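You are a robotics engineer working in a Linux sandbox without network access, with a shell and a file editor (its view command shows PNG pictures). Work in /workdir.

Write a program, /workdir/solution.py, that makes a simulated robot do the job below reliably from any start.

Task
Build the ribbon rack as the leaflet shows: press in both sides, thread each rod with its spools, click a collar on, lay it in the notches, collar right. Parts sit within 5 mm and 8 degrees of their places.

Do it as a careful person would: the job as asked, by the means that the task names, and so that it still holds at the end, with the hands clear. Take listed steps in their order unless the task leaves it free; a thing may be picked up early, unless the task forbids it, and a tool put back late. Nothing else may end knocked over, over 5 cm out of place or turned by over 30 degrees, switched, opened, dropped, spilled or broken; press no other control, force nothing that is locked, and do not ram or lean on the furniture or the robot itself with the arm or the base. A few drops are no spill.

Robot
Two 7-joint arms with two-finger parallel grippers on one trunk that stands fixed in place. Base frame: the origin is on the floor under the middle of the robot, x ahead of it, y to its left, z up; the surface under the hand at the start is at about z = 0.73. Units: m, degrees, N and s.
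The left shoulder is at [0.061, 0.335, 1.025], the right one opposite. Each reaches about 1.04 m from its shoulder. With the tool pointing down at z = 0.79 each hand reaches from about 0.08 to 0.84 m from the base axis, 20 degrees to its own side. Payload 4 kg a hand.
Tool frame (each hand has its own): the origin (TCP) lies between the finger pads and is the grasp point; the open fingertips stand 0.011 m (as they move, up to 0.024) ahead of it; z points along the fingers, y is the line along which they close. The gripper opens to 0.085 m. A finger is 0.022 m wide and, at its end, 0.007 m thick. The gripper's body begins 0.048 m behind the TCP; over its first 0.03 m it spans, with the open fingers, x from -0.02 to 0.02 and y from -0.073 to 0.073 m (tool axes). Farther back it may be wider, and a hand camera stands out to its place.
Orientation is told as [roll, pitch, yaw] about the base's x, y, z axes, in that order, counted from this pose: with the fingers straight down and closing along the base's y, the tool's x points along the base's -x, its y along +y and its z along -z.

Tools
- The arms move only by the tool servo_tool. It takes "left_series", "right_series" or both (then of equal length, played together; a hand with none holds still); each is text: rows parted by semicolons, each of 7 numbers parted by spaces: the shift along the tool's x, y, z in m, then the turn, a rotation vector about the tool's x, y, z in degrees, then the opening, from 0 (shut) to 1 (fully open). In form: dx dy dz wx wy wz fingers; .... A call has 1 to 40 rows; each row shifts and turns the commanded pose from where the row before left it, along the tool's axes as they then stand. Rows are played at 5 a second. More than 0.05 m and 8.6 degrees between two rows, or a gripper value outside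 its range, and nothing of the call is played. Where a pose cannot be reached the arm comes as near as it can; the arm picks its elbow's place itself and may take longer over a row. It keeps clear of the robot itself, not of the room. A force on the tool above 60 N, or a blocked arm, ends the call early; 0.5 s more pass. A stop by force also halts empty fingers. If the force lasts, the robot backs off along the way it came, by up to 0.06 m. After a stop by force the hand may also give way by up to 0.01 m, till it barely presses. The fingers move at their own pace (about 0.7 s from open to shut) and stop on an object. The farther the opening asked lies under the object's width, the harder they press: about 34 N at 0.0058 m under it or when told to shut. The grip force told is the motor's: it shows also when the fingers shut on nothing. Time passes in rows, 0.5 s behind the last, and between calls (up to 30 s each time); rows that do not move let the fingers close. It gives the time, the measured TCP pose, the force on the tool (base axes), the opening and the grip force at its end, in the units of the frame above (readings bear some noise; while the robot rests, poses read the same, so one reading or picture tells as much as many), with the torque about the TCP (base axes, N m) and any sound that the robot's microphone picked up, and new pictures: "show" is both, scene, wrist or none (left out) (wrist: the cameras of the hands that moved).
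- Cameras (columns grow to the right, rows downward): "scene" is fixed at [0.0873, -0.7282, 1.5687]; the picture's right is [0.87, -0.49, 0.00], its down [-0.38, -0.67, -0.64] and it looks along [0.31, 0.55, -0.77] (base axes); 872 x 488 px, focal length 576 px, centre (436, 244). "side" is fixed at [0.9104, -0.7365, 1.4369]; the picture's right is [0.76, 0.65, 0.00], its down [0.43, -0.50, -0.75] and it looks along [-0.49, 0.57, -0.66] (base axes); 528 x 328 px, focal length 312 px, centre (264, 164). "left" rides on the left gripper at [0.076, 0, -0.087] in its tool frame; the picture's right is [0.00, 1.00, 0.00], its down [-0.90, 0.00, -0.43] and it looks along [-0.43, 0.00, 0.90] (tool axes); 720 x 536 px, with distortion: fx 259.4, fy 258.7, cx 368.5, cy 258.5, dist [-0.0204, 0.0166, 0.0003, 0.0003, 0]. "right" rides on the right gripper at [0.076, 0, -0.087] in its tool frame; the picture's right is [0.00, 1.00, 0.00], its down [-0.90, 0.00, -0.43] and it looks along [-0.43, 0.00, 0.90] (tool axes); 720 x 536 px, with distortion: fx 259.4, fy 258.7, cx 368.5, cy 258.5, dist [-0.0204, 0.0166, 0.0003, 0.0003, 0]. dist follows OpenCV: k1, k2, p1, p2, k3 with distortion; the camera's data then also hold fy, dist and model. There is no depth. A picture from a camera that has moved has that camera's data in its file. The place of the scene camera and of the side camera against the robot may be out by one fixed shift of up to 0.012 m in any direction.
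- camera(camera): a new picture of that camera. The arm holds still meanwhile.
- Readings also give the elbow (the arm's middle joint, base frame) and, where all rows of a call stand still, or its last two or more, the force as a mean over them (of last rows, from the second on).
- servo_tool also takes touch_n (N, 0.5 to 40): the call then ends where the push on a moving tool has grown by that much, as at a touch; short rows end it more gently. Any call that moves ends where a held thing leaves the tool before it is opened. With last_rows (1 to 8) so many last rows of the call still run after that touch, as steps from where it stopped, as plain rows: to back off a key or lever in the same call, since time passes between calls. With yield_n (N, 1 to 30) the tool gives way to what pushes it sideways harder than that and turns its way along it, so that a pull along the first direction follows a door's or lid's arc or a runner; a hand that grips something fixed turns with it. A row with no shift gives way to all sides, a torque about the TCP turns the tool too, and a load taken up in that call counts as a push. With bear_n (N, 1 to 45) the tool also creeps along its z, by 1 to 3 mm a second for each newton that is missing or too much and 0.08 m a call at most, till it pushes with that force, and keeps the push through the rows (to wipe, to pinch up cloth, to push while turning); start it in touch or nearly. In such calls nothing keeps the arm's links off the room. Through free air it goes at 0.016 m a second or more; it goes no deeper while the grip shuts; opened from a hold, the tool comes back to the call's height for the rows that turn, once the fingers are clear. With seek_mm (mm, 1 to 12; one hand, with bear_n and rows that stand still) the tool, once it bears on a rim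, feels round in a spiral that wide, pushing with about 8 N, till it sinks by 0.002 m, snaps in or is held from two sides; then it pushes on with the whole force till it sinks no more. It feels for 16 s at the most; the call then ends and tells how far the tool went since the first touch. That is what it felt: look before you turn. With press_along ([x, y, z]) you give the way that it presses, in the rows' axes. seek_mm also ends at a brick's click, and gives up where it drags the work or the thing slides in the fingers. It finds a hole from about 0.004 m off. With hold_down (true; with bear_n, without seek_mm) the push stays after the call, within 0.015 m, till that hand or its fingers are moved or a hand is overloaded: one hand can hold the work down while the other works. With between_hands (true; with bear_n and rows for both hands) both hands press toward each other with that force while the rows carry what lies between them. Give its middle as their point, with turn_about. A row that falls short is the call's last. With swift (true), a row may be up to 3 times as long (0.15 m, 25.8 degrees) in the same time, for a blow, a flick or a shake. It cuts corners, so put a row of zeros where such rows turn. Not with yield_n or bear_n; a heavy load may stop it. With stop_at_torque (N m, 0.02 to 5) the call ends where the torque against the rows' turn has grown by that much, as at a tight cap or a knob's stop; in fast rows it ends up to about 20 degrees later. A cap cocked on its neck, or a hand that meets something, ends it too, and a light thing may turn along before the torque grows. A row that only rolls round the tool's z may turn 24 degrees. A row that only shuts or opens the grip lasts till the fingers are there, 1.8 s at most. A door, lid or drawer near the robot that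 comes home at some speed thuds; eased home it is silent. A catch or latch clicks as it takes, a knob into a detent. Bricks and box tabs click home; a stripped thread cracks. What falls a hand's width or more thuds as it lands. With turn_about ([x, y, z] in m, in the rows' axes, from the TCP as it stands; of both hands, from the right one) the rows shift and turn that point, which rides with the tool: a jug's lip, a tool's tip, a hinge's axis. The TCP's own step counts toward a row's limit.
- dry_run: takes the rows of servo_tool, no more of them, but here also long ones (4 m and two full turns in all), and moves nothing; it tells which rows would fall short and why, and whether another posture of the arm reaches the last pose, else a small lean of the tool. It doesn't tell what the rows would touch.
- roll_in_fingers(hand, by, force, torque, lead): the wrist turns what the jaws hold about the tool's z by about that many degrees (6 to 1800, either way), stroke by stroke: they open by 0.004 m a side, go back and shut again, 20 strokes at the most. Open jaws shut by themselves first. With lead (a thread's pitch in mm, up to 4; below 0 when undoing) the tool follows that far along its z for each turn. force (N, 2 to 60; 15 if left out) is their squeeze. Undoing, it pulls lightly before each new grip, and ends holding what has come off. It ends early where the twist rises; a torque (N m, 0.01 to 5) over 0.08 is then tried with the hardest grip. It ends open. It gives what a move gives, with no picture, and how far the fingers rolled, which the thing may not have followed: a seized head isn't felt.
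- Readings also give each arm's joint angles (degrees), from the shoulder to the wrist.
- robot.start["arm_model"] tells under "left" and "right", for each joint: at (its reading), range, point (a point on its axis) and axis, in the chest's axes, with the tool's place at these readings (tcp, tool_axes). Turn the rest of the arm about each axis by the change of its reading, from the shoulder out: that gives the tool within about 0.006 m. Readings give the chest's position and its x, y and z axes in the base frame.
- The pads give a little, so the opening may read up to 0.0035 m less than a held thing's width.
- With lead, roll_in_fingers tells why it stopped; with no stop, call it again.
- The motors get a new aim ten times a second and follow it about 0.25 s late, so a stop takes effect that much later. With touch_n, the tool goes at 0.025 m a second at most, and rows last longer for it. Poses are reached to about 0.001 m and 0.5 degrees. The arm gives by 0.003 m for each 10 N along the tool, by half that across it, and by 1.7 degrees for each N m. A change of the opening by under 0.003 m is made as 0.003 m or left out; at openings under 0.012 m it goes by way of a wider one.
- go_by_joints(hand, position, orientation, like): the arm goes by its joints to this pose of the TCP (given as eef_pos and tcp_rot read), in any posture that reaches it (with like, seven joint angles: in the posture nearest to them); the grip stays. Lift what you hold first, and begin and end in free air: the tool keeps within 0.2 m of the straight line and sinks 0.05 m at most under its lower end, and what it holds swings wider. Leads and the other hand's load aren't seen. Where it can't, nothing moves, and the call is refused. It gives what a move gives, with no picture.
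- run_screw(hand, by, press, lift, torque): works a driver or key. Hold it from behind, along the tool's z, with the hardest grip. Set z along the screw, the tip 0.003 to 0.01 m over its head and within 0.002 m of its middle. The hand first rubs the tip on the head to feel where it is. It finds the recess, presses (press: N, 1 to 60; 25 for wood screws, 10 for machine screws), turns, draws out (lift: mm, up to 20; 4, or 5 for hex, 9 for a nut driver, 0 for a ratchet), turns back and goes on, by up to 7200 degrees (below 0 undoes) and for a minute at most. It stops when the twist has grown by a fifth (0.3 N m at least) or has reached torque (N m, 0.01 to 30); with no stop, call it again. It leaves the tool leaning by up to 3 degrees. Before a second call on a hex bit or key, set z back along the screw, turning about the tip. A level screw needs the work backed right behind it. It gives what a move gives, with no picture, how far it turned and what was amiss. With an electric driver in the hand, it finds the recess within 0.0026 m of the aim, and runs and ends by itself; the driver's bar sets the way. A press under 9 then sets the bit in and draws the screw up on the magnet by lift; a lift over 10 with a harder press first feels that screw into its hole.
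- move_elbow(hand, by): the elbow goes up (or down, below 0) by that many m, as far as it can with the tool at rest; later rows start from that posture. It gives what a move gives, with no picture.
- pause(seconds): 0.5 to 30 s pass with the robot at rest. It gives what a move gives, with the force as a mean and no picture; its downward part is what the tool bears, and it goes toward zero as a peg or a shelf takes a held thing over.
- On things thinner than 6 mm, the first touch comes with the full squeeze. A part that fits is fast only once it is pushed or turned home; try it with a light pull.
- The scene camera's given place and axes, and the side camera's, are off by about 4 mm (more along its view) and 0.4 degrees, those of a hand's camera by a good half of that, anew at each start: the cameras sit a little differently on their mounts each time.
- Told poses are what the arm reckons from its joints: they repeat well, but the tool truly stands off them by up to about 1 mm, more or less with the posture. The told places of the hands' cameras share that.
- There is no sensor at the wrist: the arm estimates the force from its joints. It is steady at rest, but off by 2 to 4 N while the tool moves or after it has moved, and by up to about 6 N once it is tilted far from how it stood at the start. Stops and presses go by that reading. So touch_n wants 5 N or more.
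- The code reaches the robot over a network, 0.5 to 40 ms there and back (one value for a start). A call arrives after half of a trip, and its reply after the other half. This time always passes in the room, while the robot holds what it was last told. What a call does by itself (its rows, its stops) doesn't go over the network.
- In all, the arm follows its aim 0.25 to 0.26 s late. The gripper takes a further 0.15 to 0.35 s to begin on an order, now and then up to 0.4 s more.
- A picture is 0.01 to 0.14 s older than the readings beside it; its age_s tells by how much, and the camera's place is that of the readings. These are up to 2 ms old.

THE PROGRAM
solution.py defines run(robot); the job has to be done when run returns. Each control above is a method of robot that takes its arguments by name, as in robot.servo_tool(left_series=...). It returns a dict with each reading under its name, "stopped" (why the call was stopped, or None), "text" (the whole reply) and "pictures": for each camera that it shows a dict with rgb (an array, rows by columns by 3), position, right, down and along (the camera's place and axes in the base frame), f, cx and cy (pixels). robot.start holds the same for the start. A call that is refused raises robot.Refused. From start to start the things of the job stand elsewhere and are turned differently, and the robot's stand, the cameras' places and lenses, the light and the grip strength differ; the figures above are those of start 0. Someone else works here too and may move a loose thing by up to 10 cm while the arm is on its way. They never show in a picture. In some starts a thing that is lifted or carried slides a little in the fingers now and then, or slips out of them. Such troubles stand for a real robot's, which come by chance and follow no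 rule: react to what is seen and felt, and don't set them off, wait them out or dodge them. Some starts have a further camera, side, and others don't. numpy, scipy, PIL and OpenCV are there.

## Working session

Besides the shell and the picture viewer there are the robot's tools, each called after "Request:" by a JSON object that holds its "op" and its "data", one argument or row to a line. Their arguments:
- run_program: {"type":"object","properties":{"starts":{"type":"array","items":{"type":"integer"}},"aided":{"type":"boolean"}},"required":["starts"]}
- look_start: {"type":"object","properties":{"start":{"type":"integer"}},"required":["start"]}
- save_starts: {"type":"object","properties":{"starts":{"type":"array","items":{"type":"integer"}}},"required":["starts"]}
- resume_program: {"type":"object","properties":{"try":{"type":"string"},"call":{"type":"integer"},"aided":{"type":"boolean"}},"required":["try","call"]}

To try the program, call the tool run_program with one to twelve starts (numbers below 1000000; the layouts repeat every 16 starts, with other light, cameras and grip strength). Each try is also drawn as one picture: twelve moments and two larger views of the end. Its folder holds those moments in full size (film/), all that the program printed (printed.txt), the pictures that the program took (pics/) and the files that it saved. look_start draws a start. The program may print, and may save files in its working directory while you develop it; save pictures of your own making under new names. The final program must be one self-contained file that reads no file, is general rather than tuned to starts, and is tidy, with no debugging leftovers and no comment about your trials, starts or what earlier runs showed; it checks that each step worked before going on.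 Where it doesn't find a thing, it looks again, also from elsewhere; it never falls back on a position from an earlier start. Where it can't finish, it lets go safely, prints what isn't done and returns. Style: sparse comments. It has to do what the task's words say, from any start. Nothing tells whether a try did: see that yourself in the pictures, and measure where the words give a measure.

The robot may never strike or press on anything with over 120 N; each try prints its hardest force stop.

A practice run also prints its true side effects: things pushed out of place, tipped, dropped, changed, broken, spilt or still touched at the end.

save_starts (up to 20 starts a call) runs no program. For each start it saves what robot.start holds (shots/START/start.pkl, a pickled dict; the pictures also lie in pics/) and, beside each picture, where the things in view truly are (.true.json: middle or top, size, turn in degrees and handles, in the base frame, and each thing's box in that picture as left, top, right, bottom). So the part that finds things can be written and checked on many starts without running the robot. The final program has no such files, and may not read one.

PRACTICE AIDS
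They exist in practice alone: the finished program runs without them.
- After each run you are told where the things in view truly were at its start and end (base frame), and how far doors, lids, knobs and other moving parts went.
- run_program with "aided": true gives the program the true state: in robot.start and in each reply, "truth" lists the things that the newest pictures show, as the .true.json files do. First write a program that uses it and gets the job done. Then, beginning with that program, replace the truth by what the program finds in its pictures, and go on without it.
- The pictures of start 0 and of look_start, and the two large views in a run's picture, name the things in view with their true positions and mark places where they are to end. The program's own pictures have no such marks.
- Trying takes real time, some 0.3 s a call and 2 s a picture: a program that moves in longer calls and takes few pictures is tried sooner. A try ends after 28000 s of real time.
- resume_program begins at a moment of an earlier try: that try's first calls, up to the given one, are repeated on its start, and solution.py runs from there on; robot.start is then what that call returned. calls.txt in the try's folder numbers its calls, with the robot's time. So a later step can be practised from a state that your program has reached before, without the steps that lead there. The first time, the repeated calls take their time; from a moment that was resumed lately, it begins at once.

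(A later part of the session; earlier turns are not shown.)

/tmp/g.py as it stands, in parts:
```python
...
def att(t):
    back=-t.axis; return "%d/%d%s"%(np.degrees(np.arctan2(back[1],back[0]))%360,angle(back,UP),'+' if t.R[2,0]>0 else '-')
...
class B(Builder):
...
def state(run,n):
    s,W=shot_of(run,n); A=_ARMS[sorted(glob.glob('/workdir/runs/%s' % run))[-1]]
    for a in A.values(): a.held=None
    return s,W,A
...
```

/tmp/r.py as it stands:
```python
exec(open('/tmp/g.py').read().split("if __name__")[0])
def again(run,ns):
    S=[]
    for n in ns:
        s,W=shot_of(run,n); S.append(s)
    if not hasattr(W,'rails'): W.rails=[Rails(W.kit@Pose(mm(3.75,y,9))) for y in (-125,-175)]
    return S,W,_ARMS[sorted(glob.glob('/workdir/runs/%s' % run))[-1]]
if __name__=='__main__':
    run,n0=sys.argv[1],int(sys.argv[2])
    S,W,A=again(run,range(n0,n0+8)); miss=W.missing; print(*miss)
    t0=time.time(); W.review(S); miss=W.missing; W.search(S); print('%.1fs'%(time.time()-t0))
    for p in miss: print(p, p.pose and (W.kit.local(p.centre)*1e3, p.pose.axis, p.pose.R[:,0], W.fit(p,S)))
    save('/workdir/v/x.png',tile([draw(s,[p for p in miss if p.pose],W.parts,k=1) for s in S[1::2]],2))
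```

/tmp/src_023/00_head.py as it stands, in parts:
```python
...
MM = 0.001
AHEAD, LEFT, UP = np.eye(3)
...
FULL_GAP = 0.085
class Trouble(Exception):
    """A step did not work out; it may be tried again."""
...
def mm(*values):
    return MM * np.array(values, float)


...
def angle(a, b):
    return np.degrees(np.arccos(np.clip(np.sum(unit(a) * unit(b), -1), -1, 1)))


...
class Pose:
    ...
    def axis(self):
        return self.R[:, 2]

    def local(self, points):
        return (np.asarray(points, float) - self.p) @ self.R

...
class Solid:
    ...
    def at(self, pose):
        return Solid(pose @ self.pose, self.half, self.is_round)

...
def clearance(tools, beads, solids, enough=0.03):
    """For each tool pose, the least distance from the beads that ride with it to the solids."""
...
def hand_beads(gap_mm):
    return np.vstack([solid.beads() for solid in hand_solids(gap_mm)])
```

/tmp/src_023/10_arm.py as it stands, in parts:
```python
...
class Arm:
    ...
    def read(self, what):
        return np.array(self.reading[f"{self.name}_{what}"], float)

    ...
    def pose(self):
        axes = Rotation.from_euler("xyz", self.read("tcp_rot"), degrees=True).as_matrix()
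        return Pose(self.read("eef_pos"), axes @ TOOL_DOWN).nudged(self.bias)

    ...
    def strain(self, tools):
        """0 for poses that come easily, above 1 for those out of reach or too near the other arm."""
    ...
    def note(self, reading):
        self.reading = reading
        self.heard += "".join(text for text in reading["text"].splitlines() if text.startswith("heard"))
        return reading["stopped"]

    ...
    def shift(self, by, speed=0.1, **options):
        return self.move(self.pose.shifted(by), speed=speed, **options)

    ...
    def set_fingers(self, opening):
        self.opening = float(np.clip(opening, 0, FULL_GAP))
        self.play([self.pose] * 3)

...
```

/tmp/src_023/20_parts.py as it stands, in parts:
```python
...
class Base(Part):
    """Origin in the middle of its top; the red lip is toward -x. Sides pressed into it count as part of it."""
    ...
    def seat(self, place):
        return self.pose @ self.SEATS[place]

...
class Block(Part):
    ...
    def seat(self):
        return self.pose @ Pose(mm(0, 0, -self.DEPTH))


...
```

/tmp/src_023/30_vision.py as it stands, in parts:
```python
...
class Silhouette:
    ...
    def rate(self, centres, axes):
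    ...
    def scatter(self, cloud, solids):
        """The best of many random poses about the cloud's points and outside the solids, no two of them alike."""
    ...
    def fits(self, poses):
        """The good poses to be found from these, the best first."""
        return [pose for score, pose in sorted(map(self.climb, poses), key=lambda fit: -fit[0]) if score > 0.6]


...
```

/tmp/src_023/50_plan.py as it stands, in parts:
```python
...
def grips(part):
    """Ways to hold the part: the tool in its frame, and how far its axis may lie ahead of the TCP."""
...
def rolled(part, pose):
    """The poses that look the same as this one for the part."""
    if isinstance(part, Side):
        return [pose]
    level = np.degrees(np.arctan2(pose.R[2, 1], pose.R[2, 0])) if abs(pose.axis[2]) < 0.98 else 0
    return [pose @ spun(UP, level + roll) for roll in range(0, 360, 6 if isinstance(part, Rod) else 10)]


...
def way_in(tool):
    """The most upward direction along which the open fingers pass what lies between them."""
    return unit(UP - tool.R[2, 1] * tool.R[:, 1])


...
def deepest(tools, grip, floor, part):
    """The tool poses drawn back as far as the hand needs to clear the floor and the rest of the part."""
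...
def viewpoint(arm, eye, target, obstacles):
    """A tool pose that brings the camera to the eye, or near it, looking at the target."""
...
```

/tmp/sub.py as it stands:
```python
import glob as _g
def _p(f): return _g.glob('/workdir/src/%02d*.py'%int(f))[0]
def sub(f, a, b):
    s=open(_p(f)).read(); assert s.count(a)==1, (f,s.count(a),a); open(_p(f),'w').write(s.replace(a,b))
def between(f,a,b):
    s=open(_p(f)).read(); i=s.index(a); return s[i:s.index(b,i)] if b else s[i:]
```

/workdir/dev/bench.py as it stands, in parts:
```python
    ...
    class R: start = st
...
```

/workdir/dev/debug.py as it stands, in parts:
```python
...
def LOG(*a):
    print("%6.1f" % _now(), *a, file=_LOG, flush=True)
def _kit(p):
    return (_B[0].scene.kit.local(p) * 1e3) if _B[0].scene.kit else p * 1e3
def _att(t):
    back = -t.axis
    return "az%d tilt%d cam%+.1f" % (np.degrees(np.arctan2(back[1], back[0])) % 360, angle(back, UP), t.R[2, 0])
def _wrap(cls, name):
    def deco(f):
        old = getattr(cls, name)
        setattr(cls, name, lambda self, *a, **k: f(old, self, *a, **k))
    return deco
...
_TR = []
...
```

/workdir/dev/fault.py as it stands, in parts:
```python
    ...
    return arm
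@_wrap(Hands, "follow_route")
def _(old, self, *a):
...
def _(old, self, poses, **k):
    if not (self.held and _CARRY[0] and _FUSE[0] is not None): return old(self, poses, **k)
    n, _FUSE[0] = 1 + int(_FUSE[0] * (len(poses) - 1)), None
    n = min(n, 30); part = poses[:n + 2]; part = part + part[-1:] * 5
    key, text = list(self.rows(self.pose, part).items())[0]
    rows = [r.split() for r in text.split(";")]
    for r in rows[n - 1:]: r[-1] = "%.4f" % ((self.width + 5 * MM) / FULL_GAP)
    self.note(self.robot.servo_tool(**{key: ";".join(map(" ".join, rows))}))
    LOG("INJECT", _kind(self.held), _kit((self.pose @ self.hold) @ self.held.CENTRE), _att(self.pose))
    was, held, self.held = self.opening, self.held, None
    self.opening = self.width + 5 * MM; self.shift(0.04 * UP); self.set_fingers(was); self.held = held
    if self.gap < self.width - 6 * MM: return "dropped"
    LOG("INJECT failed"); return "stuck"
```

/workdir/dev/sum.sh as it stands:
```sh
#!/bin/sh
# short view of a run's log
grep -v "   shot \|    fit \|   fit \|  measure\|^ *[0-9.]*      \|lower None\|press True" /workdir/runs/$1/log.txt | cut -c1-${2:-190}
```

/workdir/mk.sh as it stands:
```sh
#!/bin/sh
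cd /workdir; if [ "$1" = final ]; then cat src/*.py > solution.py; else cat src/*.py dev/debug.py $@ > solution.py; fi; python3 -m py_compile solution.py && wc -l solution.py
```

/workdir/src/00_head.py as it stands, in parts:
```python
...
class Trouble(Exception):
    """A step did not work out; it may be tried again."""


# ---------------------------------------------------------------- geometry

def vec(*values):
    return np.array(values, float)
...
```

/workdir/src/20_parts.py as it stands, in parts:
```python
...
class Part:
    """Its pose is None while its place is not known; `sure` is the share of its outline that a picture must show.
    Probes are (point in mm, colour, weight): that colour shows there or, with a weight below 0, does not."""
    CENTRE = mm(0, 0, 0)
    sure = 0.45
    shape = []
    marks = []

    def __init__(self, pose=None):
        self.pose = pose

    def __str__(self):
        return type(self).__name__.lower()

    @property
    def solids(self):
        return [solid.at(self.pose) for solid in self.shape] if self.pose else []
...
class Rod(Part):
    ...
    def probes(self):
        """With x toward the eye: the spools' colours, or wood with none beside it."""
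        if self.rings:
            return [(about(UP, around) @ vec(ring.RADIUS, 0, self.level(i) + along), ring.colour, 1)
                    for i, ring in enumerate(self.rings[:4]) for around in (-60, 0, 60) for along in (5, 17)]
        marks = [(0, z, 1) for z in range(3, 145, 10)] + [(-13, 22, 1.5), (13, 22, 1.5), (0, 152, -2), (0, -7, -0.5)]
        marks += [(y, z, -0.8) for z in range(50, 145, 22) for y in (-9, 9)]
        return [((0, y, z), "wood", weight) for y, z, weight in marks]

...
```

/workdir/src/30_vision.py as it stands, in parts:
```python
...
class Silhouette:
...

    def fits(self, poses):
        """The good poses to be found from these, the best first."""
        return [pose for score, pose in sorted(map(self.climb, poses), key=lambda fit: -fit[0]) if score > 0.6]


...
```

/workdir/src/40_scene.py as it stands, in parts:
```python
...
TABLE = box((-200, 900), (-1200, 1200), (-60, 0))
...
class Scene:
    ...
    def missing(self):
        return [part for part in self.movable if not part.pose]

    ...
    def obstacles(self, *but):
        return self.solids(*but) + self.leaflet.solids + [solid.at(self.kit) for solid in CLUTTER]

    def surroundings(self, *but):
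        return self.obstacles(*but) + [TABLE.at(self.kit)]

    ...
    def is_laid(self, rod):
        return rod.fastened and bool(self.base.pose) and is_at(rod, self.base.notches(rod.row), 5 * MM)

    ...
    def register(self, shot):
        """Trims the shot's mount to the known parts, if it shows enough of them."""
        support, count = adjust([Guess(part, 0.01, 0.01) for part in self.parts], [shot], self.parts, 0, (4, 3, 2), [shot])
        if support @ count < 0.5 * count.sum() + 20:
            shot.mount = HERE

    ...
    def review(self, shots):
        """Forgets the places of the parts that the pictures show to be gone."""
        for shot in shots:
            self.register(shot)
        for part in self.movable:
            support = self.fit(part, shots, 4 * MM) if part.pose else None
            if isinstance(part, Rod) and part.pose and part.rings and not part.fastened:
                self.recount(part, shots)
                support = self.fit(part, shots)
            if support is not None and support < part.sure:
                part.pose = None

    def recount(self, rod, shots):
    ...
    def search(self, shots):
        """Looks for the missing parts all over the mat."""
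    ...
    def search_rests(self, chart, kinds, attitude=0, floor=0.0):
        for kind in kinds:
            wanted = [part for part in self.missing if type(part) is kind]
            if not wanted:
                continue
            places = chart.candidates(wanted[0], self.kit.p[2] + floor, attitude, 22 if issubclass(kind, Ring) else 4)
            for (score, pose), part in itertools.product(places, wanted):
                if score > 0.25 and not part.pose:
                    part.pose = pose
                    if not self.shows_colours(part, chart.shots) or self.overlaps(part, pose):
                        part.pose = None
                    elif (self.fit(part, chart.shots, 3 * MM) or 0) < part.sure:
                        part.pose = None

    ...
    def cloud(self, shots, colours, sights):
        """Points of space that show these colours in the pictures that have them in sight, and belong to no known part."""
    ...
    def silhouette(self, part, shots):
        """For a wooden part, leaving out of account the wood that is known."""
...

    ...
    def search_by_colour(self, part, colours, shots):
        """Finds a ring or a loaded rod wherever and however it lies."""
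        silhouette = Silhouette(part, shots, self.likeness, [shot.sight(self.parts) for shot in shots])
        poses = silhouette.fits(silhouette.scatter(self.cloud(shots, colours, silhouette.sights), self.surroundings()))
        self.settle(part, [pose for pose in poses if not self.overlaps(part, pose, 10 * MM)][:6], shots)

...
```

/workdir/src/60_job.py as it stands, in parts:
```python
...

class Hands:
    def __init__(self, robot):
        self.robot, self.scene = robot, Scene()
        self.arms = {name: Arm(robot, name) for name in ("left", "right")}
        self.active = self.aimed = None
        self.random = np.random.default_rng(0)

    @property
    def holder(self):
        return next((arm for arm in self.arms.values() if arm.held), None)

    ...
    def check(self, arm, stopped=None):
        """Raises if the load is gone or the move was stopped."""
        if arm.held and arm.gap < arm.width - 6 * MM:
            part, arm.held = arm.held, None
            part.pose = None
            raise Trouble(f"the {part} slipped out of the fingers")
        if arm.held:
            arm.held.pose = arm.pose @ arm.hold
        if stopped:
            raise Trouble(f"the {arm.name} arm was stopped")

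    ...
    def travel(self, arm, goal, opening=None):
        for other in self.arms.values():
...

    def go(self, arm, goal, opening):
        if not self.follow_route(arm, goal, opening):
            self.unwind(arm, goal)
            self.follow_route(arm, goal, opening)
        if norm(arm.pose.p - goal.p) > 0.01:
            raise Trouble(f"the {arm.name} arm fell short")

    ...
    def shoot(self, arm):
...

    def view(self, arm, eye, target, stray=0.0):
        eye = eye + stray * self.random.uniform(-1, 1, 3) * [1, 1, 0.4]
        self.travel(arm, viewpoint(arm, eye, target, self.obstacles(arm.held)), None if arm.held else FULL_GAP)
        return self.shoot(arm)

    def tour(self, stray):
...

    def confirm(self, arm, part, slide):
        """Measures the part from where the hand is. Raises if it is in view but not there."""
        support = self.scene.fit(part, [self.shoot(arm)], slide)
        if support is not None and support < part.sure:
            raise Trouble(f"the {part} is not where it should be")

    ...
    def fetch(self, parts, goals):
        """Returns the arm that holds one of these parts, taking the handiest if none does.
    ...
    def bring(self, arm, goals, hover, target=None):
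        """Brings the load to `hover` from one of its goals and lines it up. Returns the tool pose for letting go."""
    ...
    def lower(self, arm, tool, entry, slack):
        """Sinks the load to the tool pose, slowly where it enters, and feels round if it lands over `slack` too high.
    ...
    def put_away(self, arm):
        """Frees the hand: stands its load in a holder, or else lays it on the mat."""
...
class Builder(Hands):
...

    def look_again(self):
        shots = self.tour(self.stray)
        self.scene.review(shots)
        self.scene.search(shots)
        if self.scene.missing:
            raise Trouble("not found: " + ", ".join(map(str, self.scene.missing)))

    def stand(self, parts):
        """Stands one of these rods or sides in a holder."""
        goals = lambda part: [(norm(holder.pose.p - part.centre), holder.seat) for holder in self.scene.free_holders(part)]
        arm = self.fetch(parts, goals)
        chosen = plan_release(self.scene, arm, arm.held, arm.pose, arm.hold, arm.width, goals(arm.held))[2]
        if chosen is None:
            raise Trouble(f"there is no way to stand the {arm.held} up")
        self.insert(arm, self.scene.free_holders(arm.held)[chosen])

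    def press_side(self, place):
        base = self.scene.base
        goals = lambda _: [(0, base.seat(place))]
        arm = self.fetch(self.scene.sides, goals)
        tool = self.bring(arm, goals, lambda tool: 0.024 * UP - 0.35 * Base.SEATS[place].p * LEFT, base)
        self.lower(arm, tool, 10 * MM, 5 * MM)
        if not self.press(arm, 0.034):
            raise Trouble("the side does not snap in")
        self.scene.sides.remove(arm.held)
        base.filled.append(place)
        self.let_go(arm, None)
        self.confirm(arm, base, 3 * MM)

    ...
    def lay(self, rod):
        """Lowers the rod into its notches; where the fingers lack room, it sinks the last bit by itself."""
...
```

View /workdir/v/x.png

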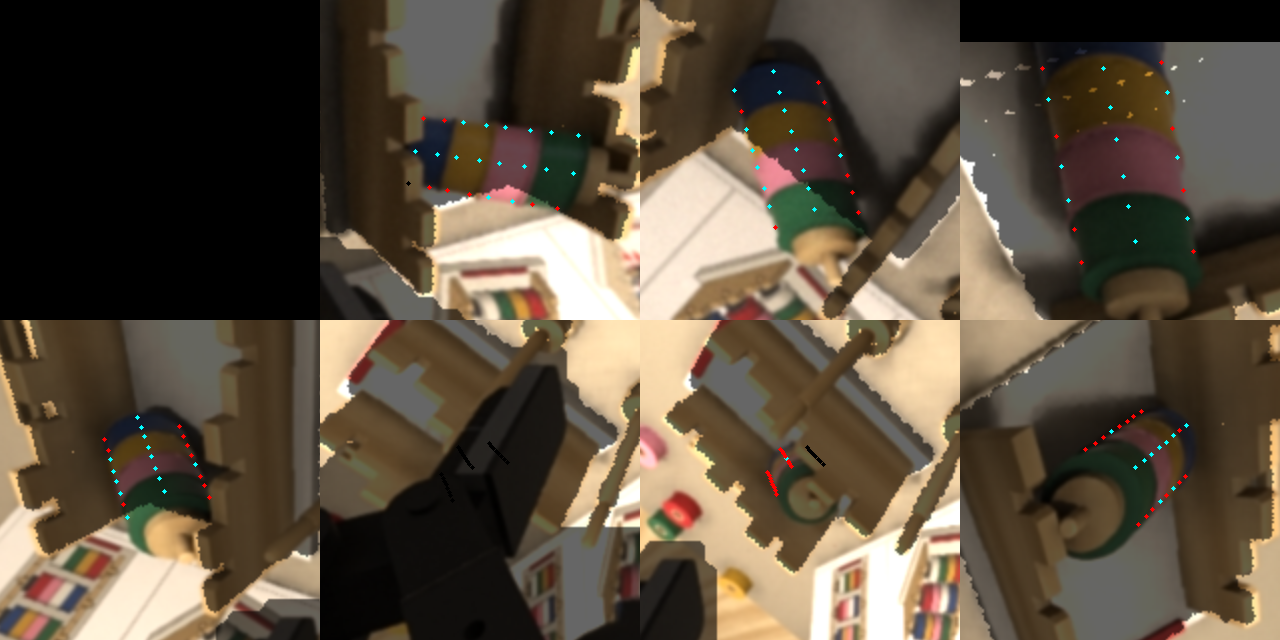

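```bash
cd /workdir && sed -n 286,303p runs/025_start3/log.txt | cut -c1-330; grep -h "SWING\|swing:\|dry:" runs/025*/log.txt runs/021*/log.txt | cut -c1-230 | head -30
```

```text
 863.0 TROUBLE look_again not found: rod
 863.0 LOOK_AGAIN
 878.4   shot 94 right bias [ 0.1  0.2 -0.7] j [ 13.  35.  17.  67.   3.  94. -47.]
 882.6   shot 95 right bias [ 0.5  0.4 -0.6] j [   8.   19.  -11.   93.  -10.   71. -143.]
 885.0   shot 96 right bias [ 0.3  0.5 -0.8] j [  17.   16.  -21.  115.   10.   22. -140.]
 888.0   shot 97 right bias [ 0.6  0.3 -0.7] j [   3.   46.  -15.   75.   30.   69. -120.]
 892.5   dry: left hand would fall short: row 17 (row 17: joint 4 at its end (1 is at the shoulder); short by 0.007 m and 6.0 degrees; no clear posture reaches the last pose from here; it does with the tool turned by [7.0, 12.0, 7.0] degrees about the base axes) of 17
 892.5   dry: left hand would fall short: row 17 (row 17: joint 4 at its end (1 is at the shoulder); short by 0.01 m and 7.0 degrees; no clear posture reaches the last pose from here; it does with the tool turned by [7.0, 12.0, 7.0] degrees about the base axes) of 17
 892.5   dry: left hand would fall short: row 17 (row 17: joint 4 at its end (1 is at the shoulder); short by 0.007 m and 5.0 degrees; no clear posture reaches the last pose from here; it does with the tool turned by [7.0, 12.0, 7.0] degrees about the base axes) of 17
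 894.1   SWING left [ 31.  24.  14.  79. -10.  74.  46.] [39. 24.  0. 79. -3. 73. 40.]
 895.5   dry: left hand would fall short: row 17 (row 17: joint 4 at its end (1 is at the shoulder); short by 0.013 m and 10.0 degrees; no clear posture reaches the last pose from here; it does with the tool turned by [7.0, 12.0, 7.0] degrees about the base axes) of 17
 895.5   dry: left hand would fall short: row 17 (row 17: joint 4 at its end (1 is at the shoulder); short by 0.01 m and 8.0 degrees; no clear posture reaches the last pose from here; it does with the tool turned by [7.0, 12.0, 7.0] degrees about the base axes) of 17
 895.5   dry: left hand would fall short: row 17 (row 17: joint 4 at its end (1 is at the shoulder); short by 0.007 m and 5.0 degrees; no clear posture reaches the last pose from here; it does with the tool turned by [7.0, 12.0, 7.0] degrees about the base axes) of 17
 895.5 TROUBLE look_again the left arm fell short
 895.5 LOOK_AGAIN
 902.2   shot 98 left bias [ 1.3 -0.9 -0.1] j [-12.  20. -48. 105.  41.  65. 131.]
 905.5   shot 99 left bias [ 1.  -1.  -0.2] j [ 28.  24. -35.  91.   7.  69. 129.]
 907.9   shot 100 left bias [ 1.2 -1.1 -0.5] j [ 31.  37. -35.  92. -16.  64. 113.]
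 892.5   dry: left hand would fall short: row 17 (row 17: joint 4 at its end (1 is at the shoulder); short by 0.007 m and 6.0 degrees; no clear posture reaches the last pose from here; it does with the tool turned by [7.0, 12.0, 7
 892.5   dry: left hand would fall short: row 17 (row 17: joint 4 at its end (1 is at the shoulder); short by 0.01 m and 7.0 degrees; no clear posture reaches the last pose from here; it does with the tool turned by [7.0, 12.0, 7.
 892.5   dry: left hand would fall short: row 17 (row 17: joint 4 at its end (1 is at the shoulder); short by 0.007 m and 5.0 degrees; no clear posture reaches the last pose from here; it does with the tool turned by [7.0, 12.0, 7
 894.1   SWING left [ 31.  24.  14.  79. -10.  74.  46.] [39. 24.  0. 79. -3. 73. 40.]
 895.5   dry: left hand would fall short: row 17 (row 17: joint 4 at its end (1 is at the shoulder); short by 0.013 m and 10.0 degrees; no clear posture reaches the last pose from here; it does with the tool turned by [7.0, 12.0, 
 895.5   dry: left hand would fall short: row 17 (row 17: joint 4 at its end (1 is at the shoulder); short by 0.01 m and 8.0 degrees; no clear posture reaches the last pose from here; it does with the tool turned by [7.0, 12.0, 7.
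 895.5   dry: left hand would fall short: row 17 (row 17: joint 4 at its end (1 is at the shoulder); short by 0.007 m and 5.0 degrees; no clear posture reaches the last pose from here; it does with the tool turned by [7.0, 12.0, 7
 529.0   dry: right hand would fall short: row 9, 10 (row 9: joint 6 at its end (1 is at the shoulder); short by 0.021 m and 3.0 degrees; no clear posture reaches the last pose from here; it does with the tool turned by [0.0, -17.
 529.0   dry: right hand would fall short: row 10, 11 (row 10: joint 4, 6 at its end (1 is at the shoulder); short by 0.031 m and 3.0 degrees; no clear posture reaches the last pose from here; it does with the tool turned by [0.0,
 529.0   dry: right hand would fall short: row 11, 12 (row 11: joint 4, 6 at its end (1 is at the shoulder); short by 0.035 m and 3.0 degrees; no clear posture reaches the last pose from here; it does with the tool turned by [0.0,
 533.4   SWING right [  9.  23.   1. 107.  65.  63.  58.] [  9.  23.   0. 108.  66.  62.  58.]
 534.2   dry: right hand would fall short: row 8, 9 (row 8: joint 6 at its end (1 is at the shoulder); short by 0.018 m and 1.0 degrees; no clear posture reaches the last pose from here; it does with the tool turned by [0.0, -17.0
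 534.2   dry: right hand would fall short: row 9, 10 (row 9: joint 4, 6 at its end (1 is at the shoulder); short by 0.04 m and 1.0 degrees; no clear posture reaches the last pose from here; it does with the tool turned by [0.0, -1
 534.2   dry: right hand would fall short: row 10, 11 (row 10: joint 4, 6 at its end (1 is at the shoulder); short by 0.04 m and 1.0 degrees; no clear posture reaches the last pose from here; it does with the tool turned by [0.0, 
   6.0   dry: right hand would fall short: row 5, 6, 7, 8, 9, 10, 11, 12, 13, 14 (row 5: joint 6, 7 at its end (1 is at the shoulder); short by 0.01 m and 16.0 degrees; another posture of the arm reaches the last pose) of 17
   6.0   dry: right hand would fall short: row 4, 5, 6, 7, 8, 9, 10, 11, 12, 13 (row 4: joint 6, 7 at its end (1 is at the shoulder); short by 0.032 m and 18.0 degrees; another posture of the arm reaches the last pose) of 17
   6.0   dry: right hand would fall short: row 4, 5, 6, 7, 8, 9, 10, 11, 12, 13 (row 4: joint 6, 7 at its end (1 is at the shoulder); short by 0.067 m and 15.0 degrees; another posture of the arm reaches the last pose) of 19
   7.9   SWING right [ -51.   38.  -92.   93.  -38.   88. -138.] [  16.   35.    0.   54.    9.   89. -104.]
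```

```bash
cd /workdir && export OMP_NUM_THREADS=1 OPENBLAS_NUM_THREADS=1 && python3 - <<'E'
exec(open('/tmp/sub.py').read())
sub(0,'''    """A step did not work out; it may be tried again."""
''','''    """A step did not work out; it may be tried again."""


class OutOfReach(Trouble):
    pass
''')
sub(20,'''    def __init__(self, pose=None):
        self.pose = pose

    def __str__(self):
        return type(self).__name__.lower()
''','''    last_seen = None

    def __init__(self, pose=None):
        self.pose = pose

    def __str__(self):
        return type(self).__name__.lower()

    def lose(self):
        self.last_seen, self.pose = self.centre, None
''')
sub(20,"    marks = []\n\n    last_seen","    marks = []\n    last_seen")
sub(20,"for around in (-60, 0, 60)","for around in (-42, 0, 42)")
sub(30,'''    def fits(self, poses):''','''    def fits(self, poses, least=0.6):''')
sub(30,"if score > 0.6]","if score > least]")
sub(40,'''        poses = silhouette.fits(silhouette.scatter(self.cloud(shots, colours, silhouette.sights), self.surroundings()))
''','''        poses = silhouette.scatter(self.cloud(shots, colours, silhouette.sights), self.surroundings())
        poses = silhouette.fits(poses, 0.4 if isinstance(part, Rod) else 0.55)
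''')
sub(40,'''            if support is not None and support < part.sure:
                part.pose = None
''','''            if support is not None and support < part.sure:
                part.lose()
''')
sub(60,'''            part, arm.held = arm.held, None
            part.pose = None
            raise''','''            part, arm.held = arm.held, None
            part.pose = arm.pose @ arm.hold
            part.lose()
            raise''')
sub(60,'''            raise Trouble(f"the {arm.name} arm fell short")''','''            raise OutOfReach(f"the {arm.name} arm fell short")''')
sub(60,'''        self.travel(arm, viewpoint(arm, eye, target, self.obstacles(arm.held)), None if arm.held else FULL_GAP)
        return self.shoot(arm)
''','''        with contextlib.suppress(OutOfReach):
            self.travel(arm, viewpoint(arm, eye, target, self.obstacles()), FULL_GAP)
        return self.shoot(arm)
''')
sub(60,'''    def confirm(self''','''    def look_round(self, place, stray):
        """Pictures of a place on the mat from above and from four sides."""
        place = self.scene.kit.local(place) * [1, 1, 0] + stray * self.random.uniform(-1, 1, 3) * [1, 1, 0]
        arm = self.arms["left" if (self.scene.kit @ place)[1] > 0 else "right"]
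        return [self.view(arm, *self.scene.kit @ (place + mm(eye, (0, 0, 20))), stray / 3) for eye in ROUND_VIEWS]

    def confirm(self''')
sub(60,'''

class Hands:''','''ROUND_VIEWS = [(-120, 0, 270), (-40, 90, 280), (0, 0, 290), (80, 0, 300), (-40, -90, 280)]


class Hands:''')
sub(60,'''        part.pose = pose
        self.check(arm, arm.shift(rise''','''        part.lose()
        part.pose = pose
        self.check(arm, arm.shift(rise''')
sub(60,between(60,"    def look_again(self):","    def stand("),'''    def look_again(self):
        scene, shots = self.scene, self.tour(self.stray)
        scene.review(shots)
        scene.search(shots)
        for part in scene.missing[:3]:
            if not part.pose:
                shots = self.look_round(scene.blocks[1].centre if part.last_seen is None else part.last_seen, self.stray)
                for shot in shots:
                    scene.register(shot)
                scene.search(shots)
        if scene.missing:
            raise Trouble("not found: " + ", ".join(map(str, scene.missing)))

''')
E
python3 /tmp/r.py 025_start3 62; cat dev/resume.py; cat > /tmp/t3.py <<'E'
exec(open('/tmp/r.py').read().split("if __name__=='__main__':\n    run")[0])
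S,W,A=again(sys.argv[1],range(int(sys.argv[2]),int(sys.argv[2])+8)); W.review(S); rod=W.missing[0]; W.search(S); b=B(A,W)
for k in range(3):
    if not W.is_laid(rod): b.lay(rod)
E
python3 /tmp/t3.py 025_start3 62
```

```text
rod
17.0s
rod (array([41.24, -1.1 , 63.62]), array([-0.16, -0.77, -0.62]), array([-0.9 ,  0.37, -0.22]), np.float64(0.6806596001221689))
"""usage: resume.py RUN N  -> builds solution.py that goes on from picture N of that run"""
import sys, pickle, base64, subprocess, os
run, n = sys.argv[1], int(sys.argv[2]); d = '/workdir/runs/' + run
shots = [pickle.load(open(d + '/s%03d.pkl' % i, 'rb')) for i in range(n + 1)]
last = {s['hand']: s['state'] for s in shots}
st = pickle.load(open(d + '/start.pkl', 'rb'))
blob = base64.b64encode(pickle.dumps((last, shots[-1]['hand'], st))).decode()
cams = [l for l in open(d + '/calls.txt') if 'camera' in l]
open('/workdir/dev/_res.py', 'w').write('''
import base64
def _rebuild(x, memo):
    if isinstance(x, list): return [_rebuild(v, memo) for v in x]
    if isinstance(x, dict) and "__class__" in x:
        if id(x) not in memo:
            memo[id(x)] = o = object.__new__(globals()[x["__class__"]])
            o.__dict__.update({k: _rebuild(v, memo) for k, v in x.items() if k != "__class__"})
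        return memo[id(x)]
    if isinstance(x, dict): return {k: _rebuild(v, memo) for k, v in x.items()}
    return x
_init0 = Builder.__init__
def _init(self, robot):
    last, hand, st = pickle.loads(base64.b64decode("%s"))
    now = robot.start; robot.start = st; _init0(self, robot); robot.start = now
    r = robot.pause(seconds=0.5)
    for h, a in self.arms.items():
        W, held, hold, a.mount, width = _rebuild(pickle.loads(last[h]), {}); a.reading = r; a.opening = a.gap
        if h == hand:
            self.scene, self.active = W, a
            if not hasattr(W, 'rails'): W.rails = [Rails(W.kit @ Pose(mm(3.75, y, 9))) for y in (-125, -175)]
            if held: a.held, a.hold, a.width, a.opening = held, hold, width, (width - 8 * MM if isinstance(held, Spool) else 0)
Builder.__init__ = _init
''' % blob)
subprocess.run(['/workdir/mk.sh', 'dev/_res.py'] + sys.argv[3:]); print('call', cams[n - len(shots) + (len(shots))].split()[0])
   take [41. -1. 64.] rod l 3.1 199/59- roll-0.6 h70 d11 t88 o66 -> [69. -1. 90.] [ 0. -1.  0.] 3s
```

```bash
cd /workdir && cat > dev/lab.py <<'E'

# ---- practice only: repeated drops of sides and loaded rods
_FR = np.random.default_rng()
_TRIALS = {"left": 2, "right": 2, 0: 3, 1: 2, 2: 2}
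_ARMED, _FUSE, _PHASE, _FRESH = [False], [None], [None], [True]
@_wrap(Hands, "take")
def _(old, self, p):
    _FUSE[0] = None
    if _ARMED[0]: _ARMED[0] = False; _FUSE[0] = ("lift", 0.6 + 0.4 * _FR.random()) if _FR.random() < 0.25 else ("carry", _FR.random())
    _PHASE[0] = "lift"
    try: return old(self, p)
    finally: _PHASE[0] = None
@_wrap(Hands, "follow_route")
def _(old, self, *a):
    was, _PHASE[0] = _PHASE[0], "carry"
    try: return old(self, *a)
    finally: _PHASE[0] = was
@_wrap(Arm, "play")
def _(old, self, poses, **k):
    if not (self.held and _FUSE[0] and _FUSE[0][0] == _PHASE[0]): return old(self, poses, **k)
    n, _FUSE[0] = min(1 + int(_FUSE[0][1] * (len(poses) - 2)), 30), None
    part = poses[:n + 2]; part = part + part[-1:] * 5
    key, text = list(self.rows(self.pose, part).items())[0]
    rows = [r.split() for r in text.split(";")]
    for r in rows[n - 1:]: r[-1] = "%.4f" % ((self.width + 5 * MM) / FULL_GAP)
    self.note(self.robot.servo_tool(**{key: ";".join(map(" ".join, rows))}))
    LOG("INJECT", _PHASE[0], self.held, _kit((self.pose @ self.hold) @ self.held.CENTRE), _att(self.pose))
    was, held, self.held = self.opening, self.held, None
    self.opening = self.width + 5 * MM; self.shift(0.05 * way_in(self.pose)); self.set_fingers(was); self.held = held
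    if self.gap < self.width - 6 * MM: return "dropped"
    LOG("INJECT failed"); return "stuck"
@_wrap(Builder, "press_side")
def _(old, self, place):
    if not _TRIALS[place]: return old(self, place)
    _ARMED[0], _FRESH[0] = _FRESH[0], False
    base = self.scene.base; goals = lambda _: [(0, base.seat(place))]
    arm = self.fetch(self.scene.sides, goals)
    self.bring(arm, goals, lambda tool: 0.024 * UP - 0.35 * Base.SEATS[place].p * LEFT, base)
    LOG("RECOVERED side"); _TRIALS[place] -= 1; _FRESH[0] = True; self.setbacks = 0
    if _TRIALS[place]: self.put_away(arm)
@_wrap(Builder, "lay")
def _(old, self, rod):
    if _TRIALS[rod.row]: _ARMED[0], _FRESH[0] = _FRESH[0], False
    old(self, rod)
    if _TRIALS[rod.row]:
        LOG("RECOVERED rod"); _TRIALS[rod.row] -= 1; _FRESH[0] = True; self.setbacks = 0
        if _TRIALS[rod.row]: self.stand([rod])
_run2 = run
def run(robot):
    _TR.clear(); _run2(robot); print(_TRIALS)
E
./mk.sh dev/lab.py
```

```text
2261 solution.py
```

Request:
{"op": "run_program", "data": {
  "starts": [4,9]
}}

```text
start 4: the program ran to its end; ended at 1004 s after 521 calls; force stops 0; side effects: none; picture: runs/026_start4/film.png
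truly, at the start (base frame, m): spool rod middle [0.469, 0.085, 0.815], turned -90.0 degrees; red ribbon spool middle [0.543, -0.385, 0.75], turned 146.0 degrees; gold ribbon spool middle [0.564, 0.305, 0.75], turned -90.0 degrees; green ribbon spool middle [0.617, -0.46, 0.75], turned 85.0 degrees; white ribbon spool middle [0.687, 0.225, 0.75], turned 83.0 degrees; spool rod middle [0.569, 0.085, 0.815], turned -90.0 degrees; blue ribbon spool middle [0.469, 0.22, 0.75], turned -90.0 degrees; white ribbon spool middle [0.454, -0.467, 0.75], turned 38.0 degrees; pink ribbon spool middle [0.481, 0.371, 0.75], turned 67.0 degrees; red ribbon spool middle [0.695, 0.388, 0.75], turned -35.0 degrees; spool rod middle [0.669, 0.085, 0.815], turned -90.0 degrees; green ribbon spool middle [0.564, 0.22, 0.75], turned -90.0 degrees; pink ribbon spool middle [0.434, -0.313, 0.75], turned 121.0 degrees; gold ribbon spool middle [0.716, -0.416, 0.75], turned 141.0 degrees; blue ribbon spool middle [0.659, -0.3, 0.75], turned -90.0 degrees; stepped rack side middle [0.579, -0.175, 0.787], turned -90.0 degrees
truly, at the end (base frame, m): spool rod middle [0.469, 0.085, 0.815], turned -90.0 degrees; red ribbon spool middle [0.543, -0.385, 0.75], turned 146.0 degrees; gold ribbon spool middle [0.564, 0.305, 0.75], turned -90.0 degrees; green ribbon spool middle [0.617, -0.46, 0.75], turned 85.0 degrees; white ribbon spool middle [0.687, 0.225, 0.75], turned 83.0 degrees; spool rod middle [0.569, 0.085, 0.815], turned -90.0 degrees; blue ribbon spool middle [0.469, 0.22, 0.75], turned -90.0 degrees; white ribbon spool middle [0.454, -0.467, 0.75], turned 38.0 degrees; pink ribbon spool middle [0.481, 0.371, 0.75], turned 67.0 degrees; red ribbon spool middle [0.695, 0.388, 0.75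], turned -35.0 degrees; spool rod middle [0.669, 0.085, 0.815], turned -90.0 degrees; green ribbon spool middle [0.564, 0.22, 0.75], turned -90.0 degrees; pink ribbon spool middle [0.434, -0.313, 0.75], turned 121.0 degrees; gold ribbon spool middle [0.716, -0.416, 0.75], turned 141.0 degrees; blue ribbon spool middle [0.659, -0.3, 0.75], turned -90.0 degrees; stepped rack side middle [0.576, 0.013, 0.795], turned -90.0 degrees
Given up, since there is no room to take the next part. Still to do: press in the right side, thread the back rod, click its collar on, lay the back rod in its notches, thread the middle rod, click its collar on, lay the middle rod in its notches, thread the front rod, click its collar on, lay the front rod in its notches.
FAIL ['537:there is no room to take the next part', '600:there is no room to take the next part', '646:there is no room to take the next part', '692:there is no room to take the next part', '758:there is no room to take the next part', '816:there is no room to take the next part', '873:there is no room to take the next part', '927:there is no room to take the next part', '979:there is no room to take the next part']
{'left': 0, 'right': 1, 0: 3, 1: 2, 2: 2}

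start 9: the program ran to its end; ended at 1555 s after 828 calls; force stops 0; side effects: none; picture: runs/026_start9/film.png
truly, at the start (base frame, m): spool rod middle [0.512, 0.288, 0.751], turned 156.0 degrees; red ribbon spool middle [0.617, -0.216, 0.75], turned -160.0 degrees; gold ribbon spool middle [0.614, 0.405, 0.75], turned -90.0 degrees; green ribbon spool middle [0.645, -0.358, 0.75], turned 129.0 degrees; white ribbon spool middle [0.727, 0.356, 0.75], turned 101.0 degrees; spool rod middle [0.619, 0.185, 0.815], turned -89.0 degrees; blue ribbon spool middle [0.491, 0.327, 0.75], turned 11.0 degrees; white ribbon spool middle [0.555, -0.383, 0.75], turned 32.0 degrees; pink ribbon spool middle [0.519, 0.405, 0.75], turned -90.0 degrees; red ribbon spool middle [0.708, 0.444, 0.75], turned 55.0 degrees; spool rod middle [0.634, 0.229, 0.751], turned 76.0 degrees; green ribbon spool middle [0.614, 0.32, 0.75], turned -90.0 degrees; pink ribbon spool middle [0.519, -0.2, 0.75], turned -90.0 degrees; gold ribbon spool middle [0.768, -0.344, 0.75], turned -50.0 degrees; blue ribbon spool middle [0.799, -0.209, 0.75], turned 46.0 degrees; stepped rack side middle [0.629, -0.075, 0.787], turned -90.0 degrees
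truly, at the end (base frame, m): spool rod middle [0.72, 0.186, 0.815], turned 77.0 degrees; red ribbon spool middle [0.617, -0.216, 0.75], turned -160.0 degrees; gold ribbon spool middle [0.691, 0.048, 0.782], turned -84.0 degrees; green ribbon spool middle [0.645, -0.358, 0.75], turned 129.0 degrees; white ribbon spool middle [0.727, 0.356, 0.75], turned 101.0 degrees; spool rod middle [0.619, 0.185, 0.815], turned -89.0 degrees; blue ribbon spool middle [0.49, 0.327, 0.75], turned 11.0 degrees; white ribbon spool middle [0.555, -0.383, 0.75], turned 32.0 degrees; pink ribbon spool middle [0.519, 0.405, 0.75], turned -90.0 degrees; red ribbon spool middle [0.708, 0.444, 0.75], turned 55.0 degrees; spool rod middle [0.701, 0.048, 0.781], turned 95.0 degrees; green ribbon spool middle [0.736, 0.051, 0.781], turned -81.0 degrees; pink ribbon spool middle [0.713, 0.049, 0.782], turned -84.0 degrees; gold ribbon spool middle [0.768, -0.344, 0.75], turned -50.0 degrees; blue ribbon spool middle [0.669, 0.045, 0.782], turned -85.0 degrees; stepped rack side middle [0.626, -0.011, 0.795], turned -90.0 degrees
Given up, since there is no room to take the next part. Still to do: lay the back rod in its notches, thread the middle rod, click its collar on, lay the middle rod in its notches, thread the front rod, click its collar on, lay the front rod in its notches.
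FAIL ['739:the rod slipped out of the fingers', '865:the rod slipped out of the fingers', '1014:the rod slipped out of the fingers', '1047:there is no room to take the next part', '1105:there is no room to take the next part', '1167:there is no room to take the next part', '1228:there is no room to take the next part', '1284:there is no room to take the next part', '1345:there is no room to take the next part', '1399:there is no room to take the next part', '1457:there is no room to take the next part', '1527:there is no room to take the next part']
{'left': 0, 'right': 0, 0: 1, 1: 2, 2: 2}
```

```bash
cd /workdir && sh dev/sum.sh 026_start4 170 | grep -v review | head -64; echo; sh dev/sum.sh 026_start9 170 | grep "INJECT\|RECOV\|search\|TROUBLE\|TAKE rod\|TAKE side" | head -42
```

```text
   0.0 SURVEY
  50.4   search missing | rods (array([ -5.7, 135.1,   4. ]), array([ -5.3, 135. , 149. ])) (array([ 94.1, 135.1,   4.6]), array([ 94.3, 134.6, 149.6])) (array([-105.8,  
  50.4   TAKE side [   4.6 -125.4   48.2] 1.27 right az8 tilt0 cam-0.0 in part [22. -0. 76.] open 18
  89.2 INJECT carry side [ 4.  29.8 96.3] az166 tilt0 cam+0.0
  92.4 LOOK_AGAIN
 139.2   search side (array([ 3.3, 49.5, 22.8]), array([-0.,  1., -0.]))
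 139.2 STAND 1
 139.2   TAKE side [ 3.3 49.5 22.8] -0.13 left az90 tilt0 cam-0.0 in part [-18.  -12.   45.5] open 85
 200.3   TAKE side [31.5 45.  22.7] 2.72 right az269 tilt44 cam-0.7 in part [ 61.5 -14.8 104.8] open 77
 238.2   TAKE side [   4.5 -175.4   48. ] 1.50 right az66 tilt0 cam-0.0 in part [22. -0. 76.] open 18
 254.6 RECOVERED side
 254.6 PUT_AWAY <<run_path>.Arm object at 0x7f1ef2b8c190>
 268.9   TAKE side [   5.4 -174.5   48.2] 1.60 right az300 tilt0 cam-0.0 in part [22. -0. 76.] open 18
 280.6 INJECT lift side [   5.1 -175.1   98.2] az71 tilt0 cam-0.0
 284.0   take failed: ['[  26.9 -174.7  105.6] F[-1.  -0.6  0.6] g18.5', '[  27.6 -174.9   75.9] F[-0.1 -0.9  1.7] g18.5', '[  27.5 -174.9   76. ] F[ 0.2 -0.6  1.2] g9.9'
 284.0 LOOK_AGAIN
 323.1   search side (array([   6.6, -175.3,   47.7]), array([0., 0., 1.]))
 323.1   TAKE side [   6.1 -125.    47.7] 2.15 left az180 tilt23 cam+0.4 in part [19.6 -0.  75.5] open 26
 344.6 RECOVERED side
 344.6 PRESS_SIDE left
 374.4   TAKE side [   6.6 -175.3   47.7] 0.87 right az5 tilt0 cam-0.0 in part [22. -0. 76.] open 26
 391.9 INJECT lift side [   6.8 -174.4   97.7] az358 tilt0 cam-0.0
 395.1   take failed: ['[  28.8 -174.4  104.7] F[-0.3  0.   0.6] g26.0', '[  28.4 -175.    75.5] F[-0.7 -0.3  0. ] g26.0', '[  28.4 -175.    75.7] F[-0.6 -0.8  0.5] g9.9'
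 395.1 LOOK_AGAIN
 427.0   search side (array([   4.6, -175.8,   47.8]), array([0., 0., 1.]))
 427.0   TAKE side [   4.6 -175.8   47.8] 0.96 left az179 tilt23 cam+0.4 in part [19.6  0.  75.5] open 26
 446.9 RECOVERED side
 446.9 PUT_AWAY <<run_path>.Arm object at 0x7f1ef35df4d0>
 467.7   TAKE side [   3.8 -125.5   46. ] 0.43 right az179 tilt8 cam+0.1 in part [21.2 -0.  75.9] open 26
 488.1 INJECT carry side [  2.7 -38.5  78.9] az180 tilt7 cam+0.1
 491.3 LOOK_AGAIN
 537.0   search side (array([ 5.8,  4.9, 22.5]), array([ 0.,  1., -0.]))
 537.0 STAND 1
 537.0 TROUBLE stand there is no room to take the next part
 537.0 LOOK_AGAIN
 600.6   search
 600.6 STAND 1
 600.6 TROUBLE stand there is no room to take the next part
 600.6 LOOK_AGAIN
 646.4   search
 646.4 STAND 1
 646.4 TROUBLE stand there is no room to take the next part
 646.4 LOOK_AGAIN
 692.2   search
 692.2 STAND 1
 692.2 TROUBLE stand there is no room to take the next part
 692.2 LOOK_AGAIN
 758.5   search
 758.5 STAND 1
 758.5 TROUBLE stand there is no room to take the next part
 758.5 LOOK_AGAIN
 816.6   search
 816.6 STAND 1
 816.6 TROUBLE stand there is no room to take the next part
 816.6 LOOK_AGAIN
 873.0   search
 873.0 STAND 1
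 873.0 TROUBLE stand there is no room to take the next part
 873.0 LOOK_AGAIN
 927.2   search
 927.2 STAND 1
 927.2 TROUBLE stand there is no room to take the next part
 927.2 LOOK_AGAIN
 979.3   search

  43.6   search missing | rods (array([-133.3,  168.8,   20.5]), array([-93.3, 307.3,   5.2])) (array([ 79.7, 162.5,  20.5]), array([-60.9, 195. ,   6.7])) (array([ -5.9,
  43.6   TAKE rod [  9.5 178.9  12.5] 1.56 left az125 tilt34 cam+0.4 in part [14.8  6.  47.8] open 19
  94.2   TAKE rod [-113.8  238.3   12.5] 2.76 left az115 tilt35 cam-0.4 in part [-12.7 -12.6  58.5] open 19
 139.7   TAKE side [   3.9 -125.3   48.1] 1.59 left az180 tilt8 cam+0.1 in part [21.2 -0.  75.9] open 18
 158.1 INJECT carry side [ 3.8 39.4 79.2] az180 tilt8 cam+0.1
 191.7   search side (array([ 7.5, 32.8, 66. ]), array([0., 0., 1.]))
 191.7   TAKE side [ 7.5 32.8 66. ] -3.82 right az181 tilt7 cam+0.1 in part [21.2  0.  75.9] open 26
 235.8 RECOVERED side
 249.0   TAKE side [   4.6 -124.3   48.3] 1.87 right az180 tilt7 cam+0.1 in part [21.2 -0.  75.9] open 18
 261.0 INJECT lift side [   4.9 -123.9   97.8] az179 tilt8 cam+0.1
 295.3   search side (array([   5.5, -125.1,   48.3]), array([0., 0., 1.]))
 295.3   TAKE side [   4.1 -175.    48.1] 2.13 right az179 tilt7 cam+0.1 in part [21.2 -0.  75.9] open 18
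 323.1 RECOVERED side
 360.7   TAKE side [   5.5 -125.1   48.3] 0.50 left az179 tilt7 cam+0.1 in part [21.2  0.  75.9] open 26
 382.2 INJECT carry side [  2.9 -65.2  98.6] az188 tilt6 cam+0.1
 417.8   search side (array([  4.2, -98.6,  48.5]), array([0., 0., 1.]))
 417.8   TAKE side [  4.2 -98.6  48.5] 0.71 right az31 tilt0 cam-0.0 in part [22.  0. 76.] open 26
 437.7 RECOVERED side
 449.7   TAKE side [   3.  -124.3   48.4] 0.71 right az42 tilt0 cam-0.0 in part [22. -0. 76.] open 26
 461.4 INJECT lift side [   3.1 -123.9   98. ] az189 tilt0 cam+0.0
 496.8   search side (array([   1.1, -124.4,   48.3]), array([0., 0., 1.]))
 496.8   TAKE side [   1.1 -124.4   48.3] 1.02 left az179 tilt7 cam+0.1 in part [21.2 -0.  75.9] open 26
 517.1 RECOVERED side
 710.1   TAKE rod [-106.5  134.6   74.1] 1.83 right az294 tilt60 cam-0.9 in part [ 4.2 -9.5 76. ] open 66
 736.2 INJECT carry rod [ 62.7   0.6 154.9] az270 tilt29 cam+0.5
 739.8 TROUBLE lay the rod slipped out of the fingers
 772.4   search rod (array([ 50.7,   3.4, 114. ]), array([-0.2, -1. , -0.1]))
 772.4   TAKE rod [ 50.7   3.4 114. ] 0.57 left az239 tilt36 cam+0.6 in part [ 8.8  5.5 76. ] open 66
 814.8 RECOVERED rod
 814.8   TAKE rod [62.8  0.1 90.1] 0.87 left az242 tilt34 cam+0.5 in part [-3.2  9.9 76. ] open 66
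 842.2   TAKE rod [-106.7  133.7   75.6] 2.17 left az108 tilt59 cam-0.9 in part [-3.2  9.9 76. ] open 66
 862.0 INJECT carry rod [ 51.1   7.9 169.1] az251 tilt24 cam+0.4
 865.7 TROUBLE lay the rod slipped out of the fingers
 907.5   search rod (array([ 53.7,   4.7, 114. ]), array([-0.2, -1. , -0.1]))
 907.5   TAKE rod [ 53.7   4.7 114. ] 0.55 right az260 tilt34 cam-0.6 in part [-8.7  5.7 76. ] open 66
 950.9 RECOVERED rod
 950.9   TAKE rod [64.3  0.  89. ] 0.90 right az228 tilt41 cam+0.4 in part [-5.2  9.  76. ] open 66
 990.3   TAKE rod [-105.3  134.7   75.8] 2.20 right az294 tilt59 cam-0.9 in part [ 4.2 -9.5 76. ] open 66
1011.1 INJECT carry rod [ 30.5  27.6 155.9] az243 tilt42 cam+0.7
1014.8 TROUBLE lay the rod slipped out of the fingers
1047.3   search rod (array([75. , -1.9, 42.8]), array([-1. , -0.1, -0. ]))
1047.3 TROUBLE lay there is no room to take the next part
```

```bash
cd /workdir && export OMP_NUM_THREADS=1 OPENBLAS_NUM_THREADS=1 && grep -A3 "^1047.3 LOOK\|^ 537.0 LOOK" runs/026_start*/log.txt | grep shot | cut -c1-70; cat > /tmp/t4.py <<'E'
exec(open('/tmp/g.py').read().split("if __name__")[0])
def why(W,A,part):
    obstacles=W.obstacles(part); floor=[TABLE.at(W.kit)]+obstacles
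    for g in grips(part):
        tools=[pose@g.tool for pose in rolled(part,part.pose)]
        t1=[t for t in tools if abs(t.R[2,1])<0.72 and t.axis[2]<-0.02]
        t2=t1 and deepest(t1,g,floor,part)
        if not t2: continue
        room=clearance(t2,hand_beads(round(g.width/MM+8)),obstacles)
        res=[rate(W,a,t2,[g.width+8*MM,g.width],obstacles,0.06).min() for a in A.values()]
        if room.max()>-4*MM: print('c%.1f h%d w%d tilt%d'%(g.cost,g.tool.p[2]*1e3,g.width*1e3,angle(-g.tool.axis,UP)),len(t2),'room %.1f'%(room.max()*1e3),att(t2[room.argmax()]),'strain',[a.strain([t2[room.argmax()]])[0].round(1) for a in A.values()],np.round(res,1))
if __name__=='__main__':
    s,W,A=state(sys.argv[1],int(sys.argv[2]))
    part=[r for r in W.rods if r.fastened and not W.is_laid(r)] or [s for s in W.sides if not s.upright]
    print(W.kit.p); why(W,A,part[0])
E
python3 /tmp/t4.py 026_start9 $(grep -A3 "^1047.3 LOOK" runs/026_start9/log.txt | grep shot | head -1 | awk '{print $3}')
```

```text
runs/026_start4/log.txt- 567.7   shot 64 left bias [ 0.8 -0.  -0.6] j 
runs/026_start4/log.txt- 571.1   shot 65 left bias [ 1.2 -0.1 -0.1] j 
runs/026_start4/log.txt- 573.3   shot 66 left bias [ 1.2  0.  -0.2] j 
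runs/026_start9/log.txt-1081.1   shot 123 left bias [ 0.6 -0.9  0.1] j
runs/026_start9/log.txt-1083.4   shot 124 left bias [ 0.2 -0.9 -0.3] j
runs/026_start9/log.txt-1085.5   shot 125 left bias [ 0.2 -0.9 -0.3] j
[0.62 0.05 0.74]
c3.0 h40 w50 tilt90 15 room 4.1 273/12+ strain [np.float64(1.7), np.float64(1.7)] [inf inf]
c3.0 h40 w50 tilt90 15 room 4.1 273/12- strain [np.float64(1.7), np.float64(1.7)] [inf inf]
c3.0 h40 w50 tilt108 15 room 12.3 321/24+ strain [np.float64(1.7), np.float64(1.7)] [inf inf]
c3.0 h54 w50 tilt108 15 room -0.5 347/18- strain [np.float64(1.7), np.float64(1.7)] [inf inf]
c3.0 h54 w50 tilt108 15 room 3.1 332/21+ strain [np.float64(1.7), np.float64(1.7)] [inf inf]
c3.0 h54 w50 tilt125 13 room 4.2 14/35+ strain [np.float64(1.7), np.float64(1.7)] [inf inf]
c3.0 h70 w50 tilt125 13 room 0.4 348/36+ strain [np.float64(1.7), np.float64(1.7)] [inf inf]
c5.0 h126 w30 tilt50 15 room -3.7 171/41+ strain [np.float64(1.0), np.float64(0.0)] [inf inf]
c5.0 h126 w30 tilt50 15 room -3.7 171/41- strain [np.float64(0.4), np.float64(0.0)] [inf inf]
c5.0 h14 w34 tilt110 15 room 4.1 35/22+ strain [np.float64(1.7), np.float64(1.7)] [inf inf]
```

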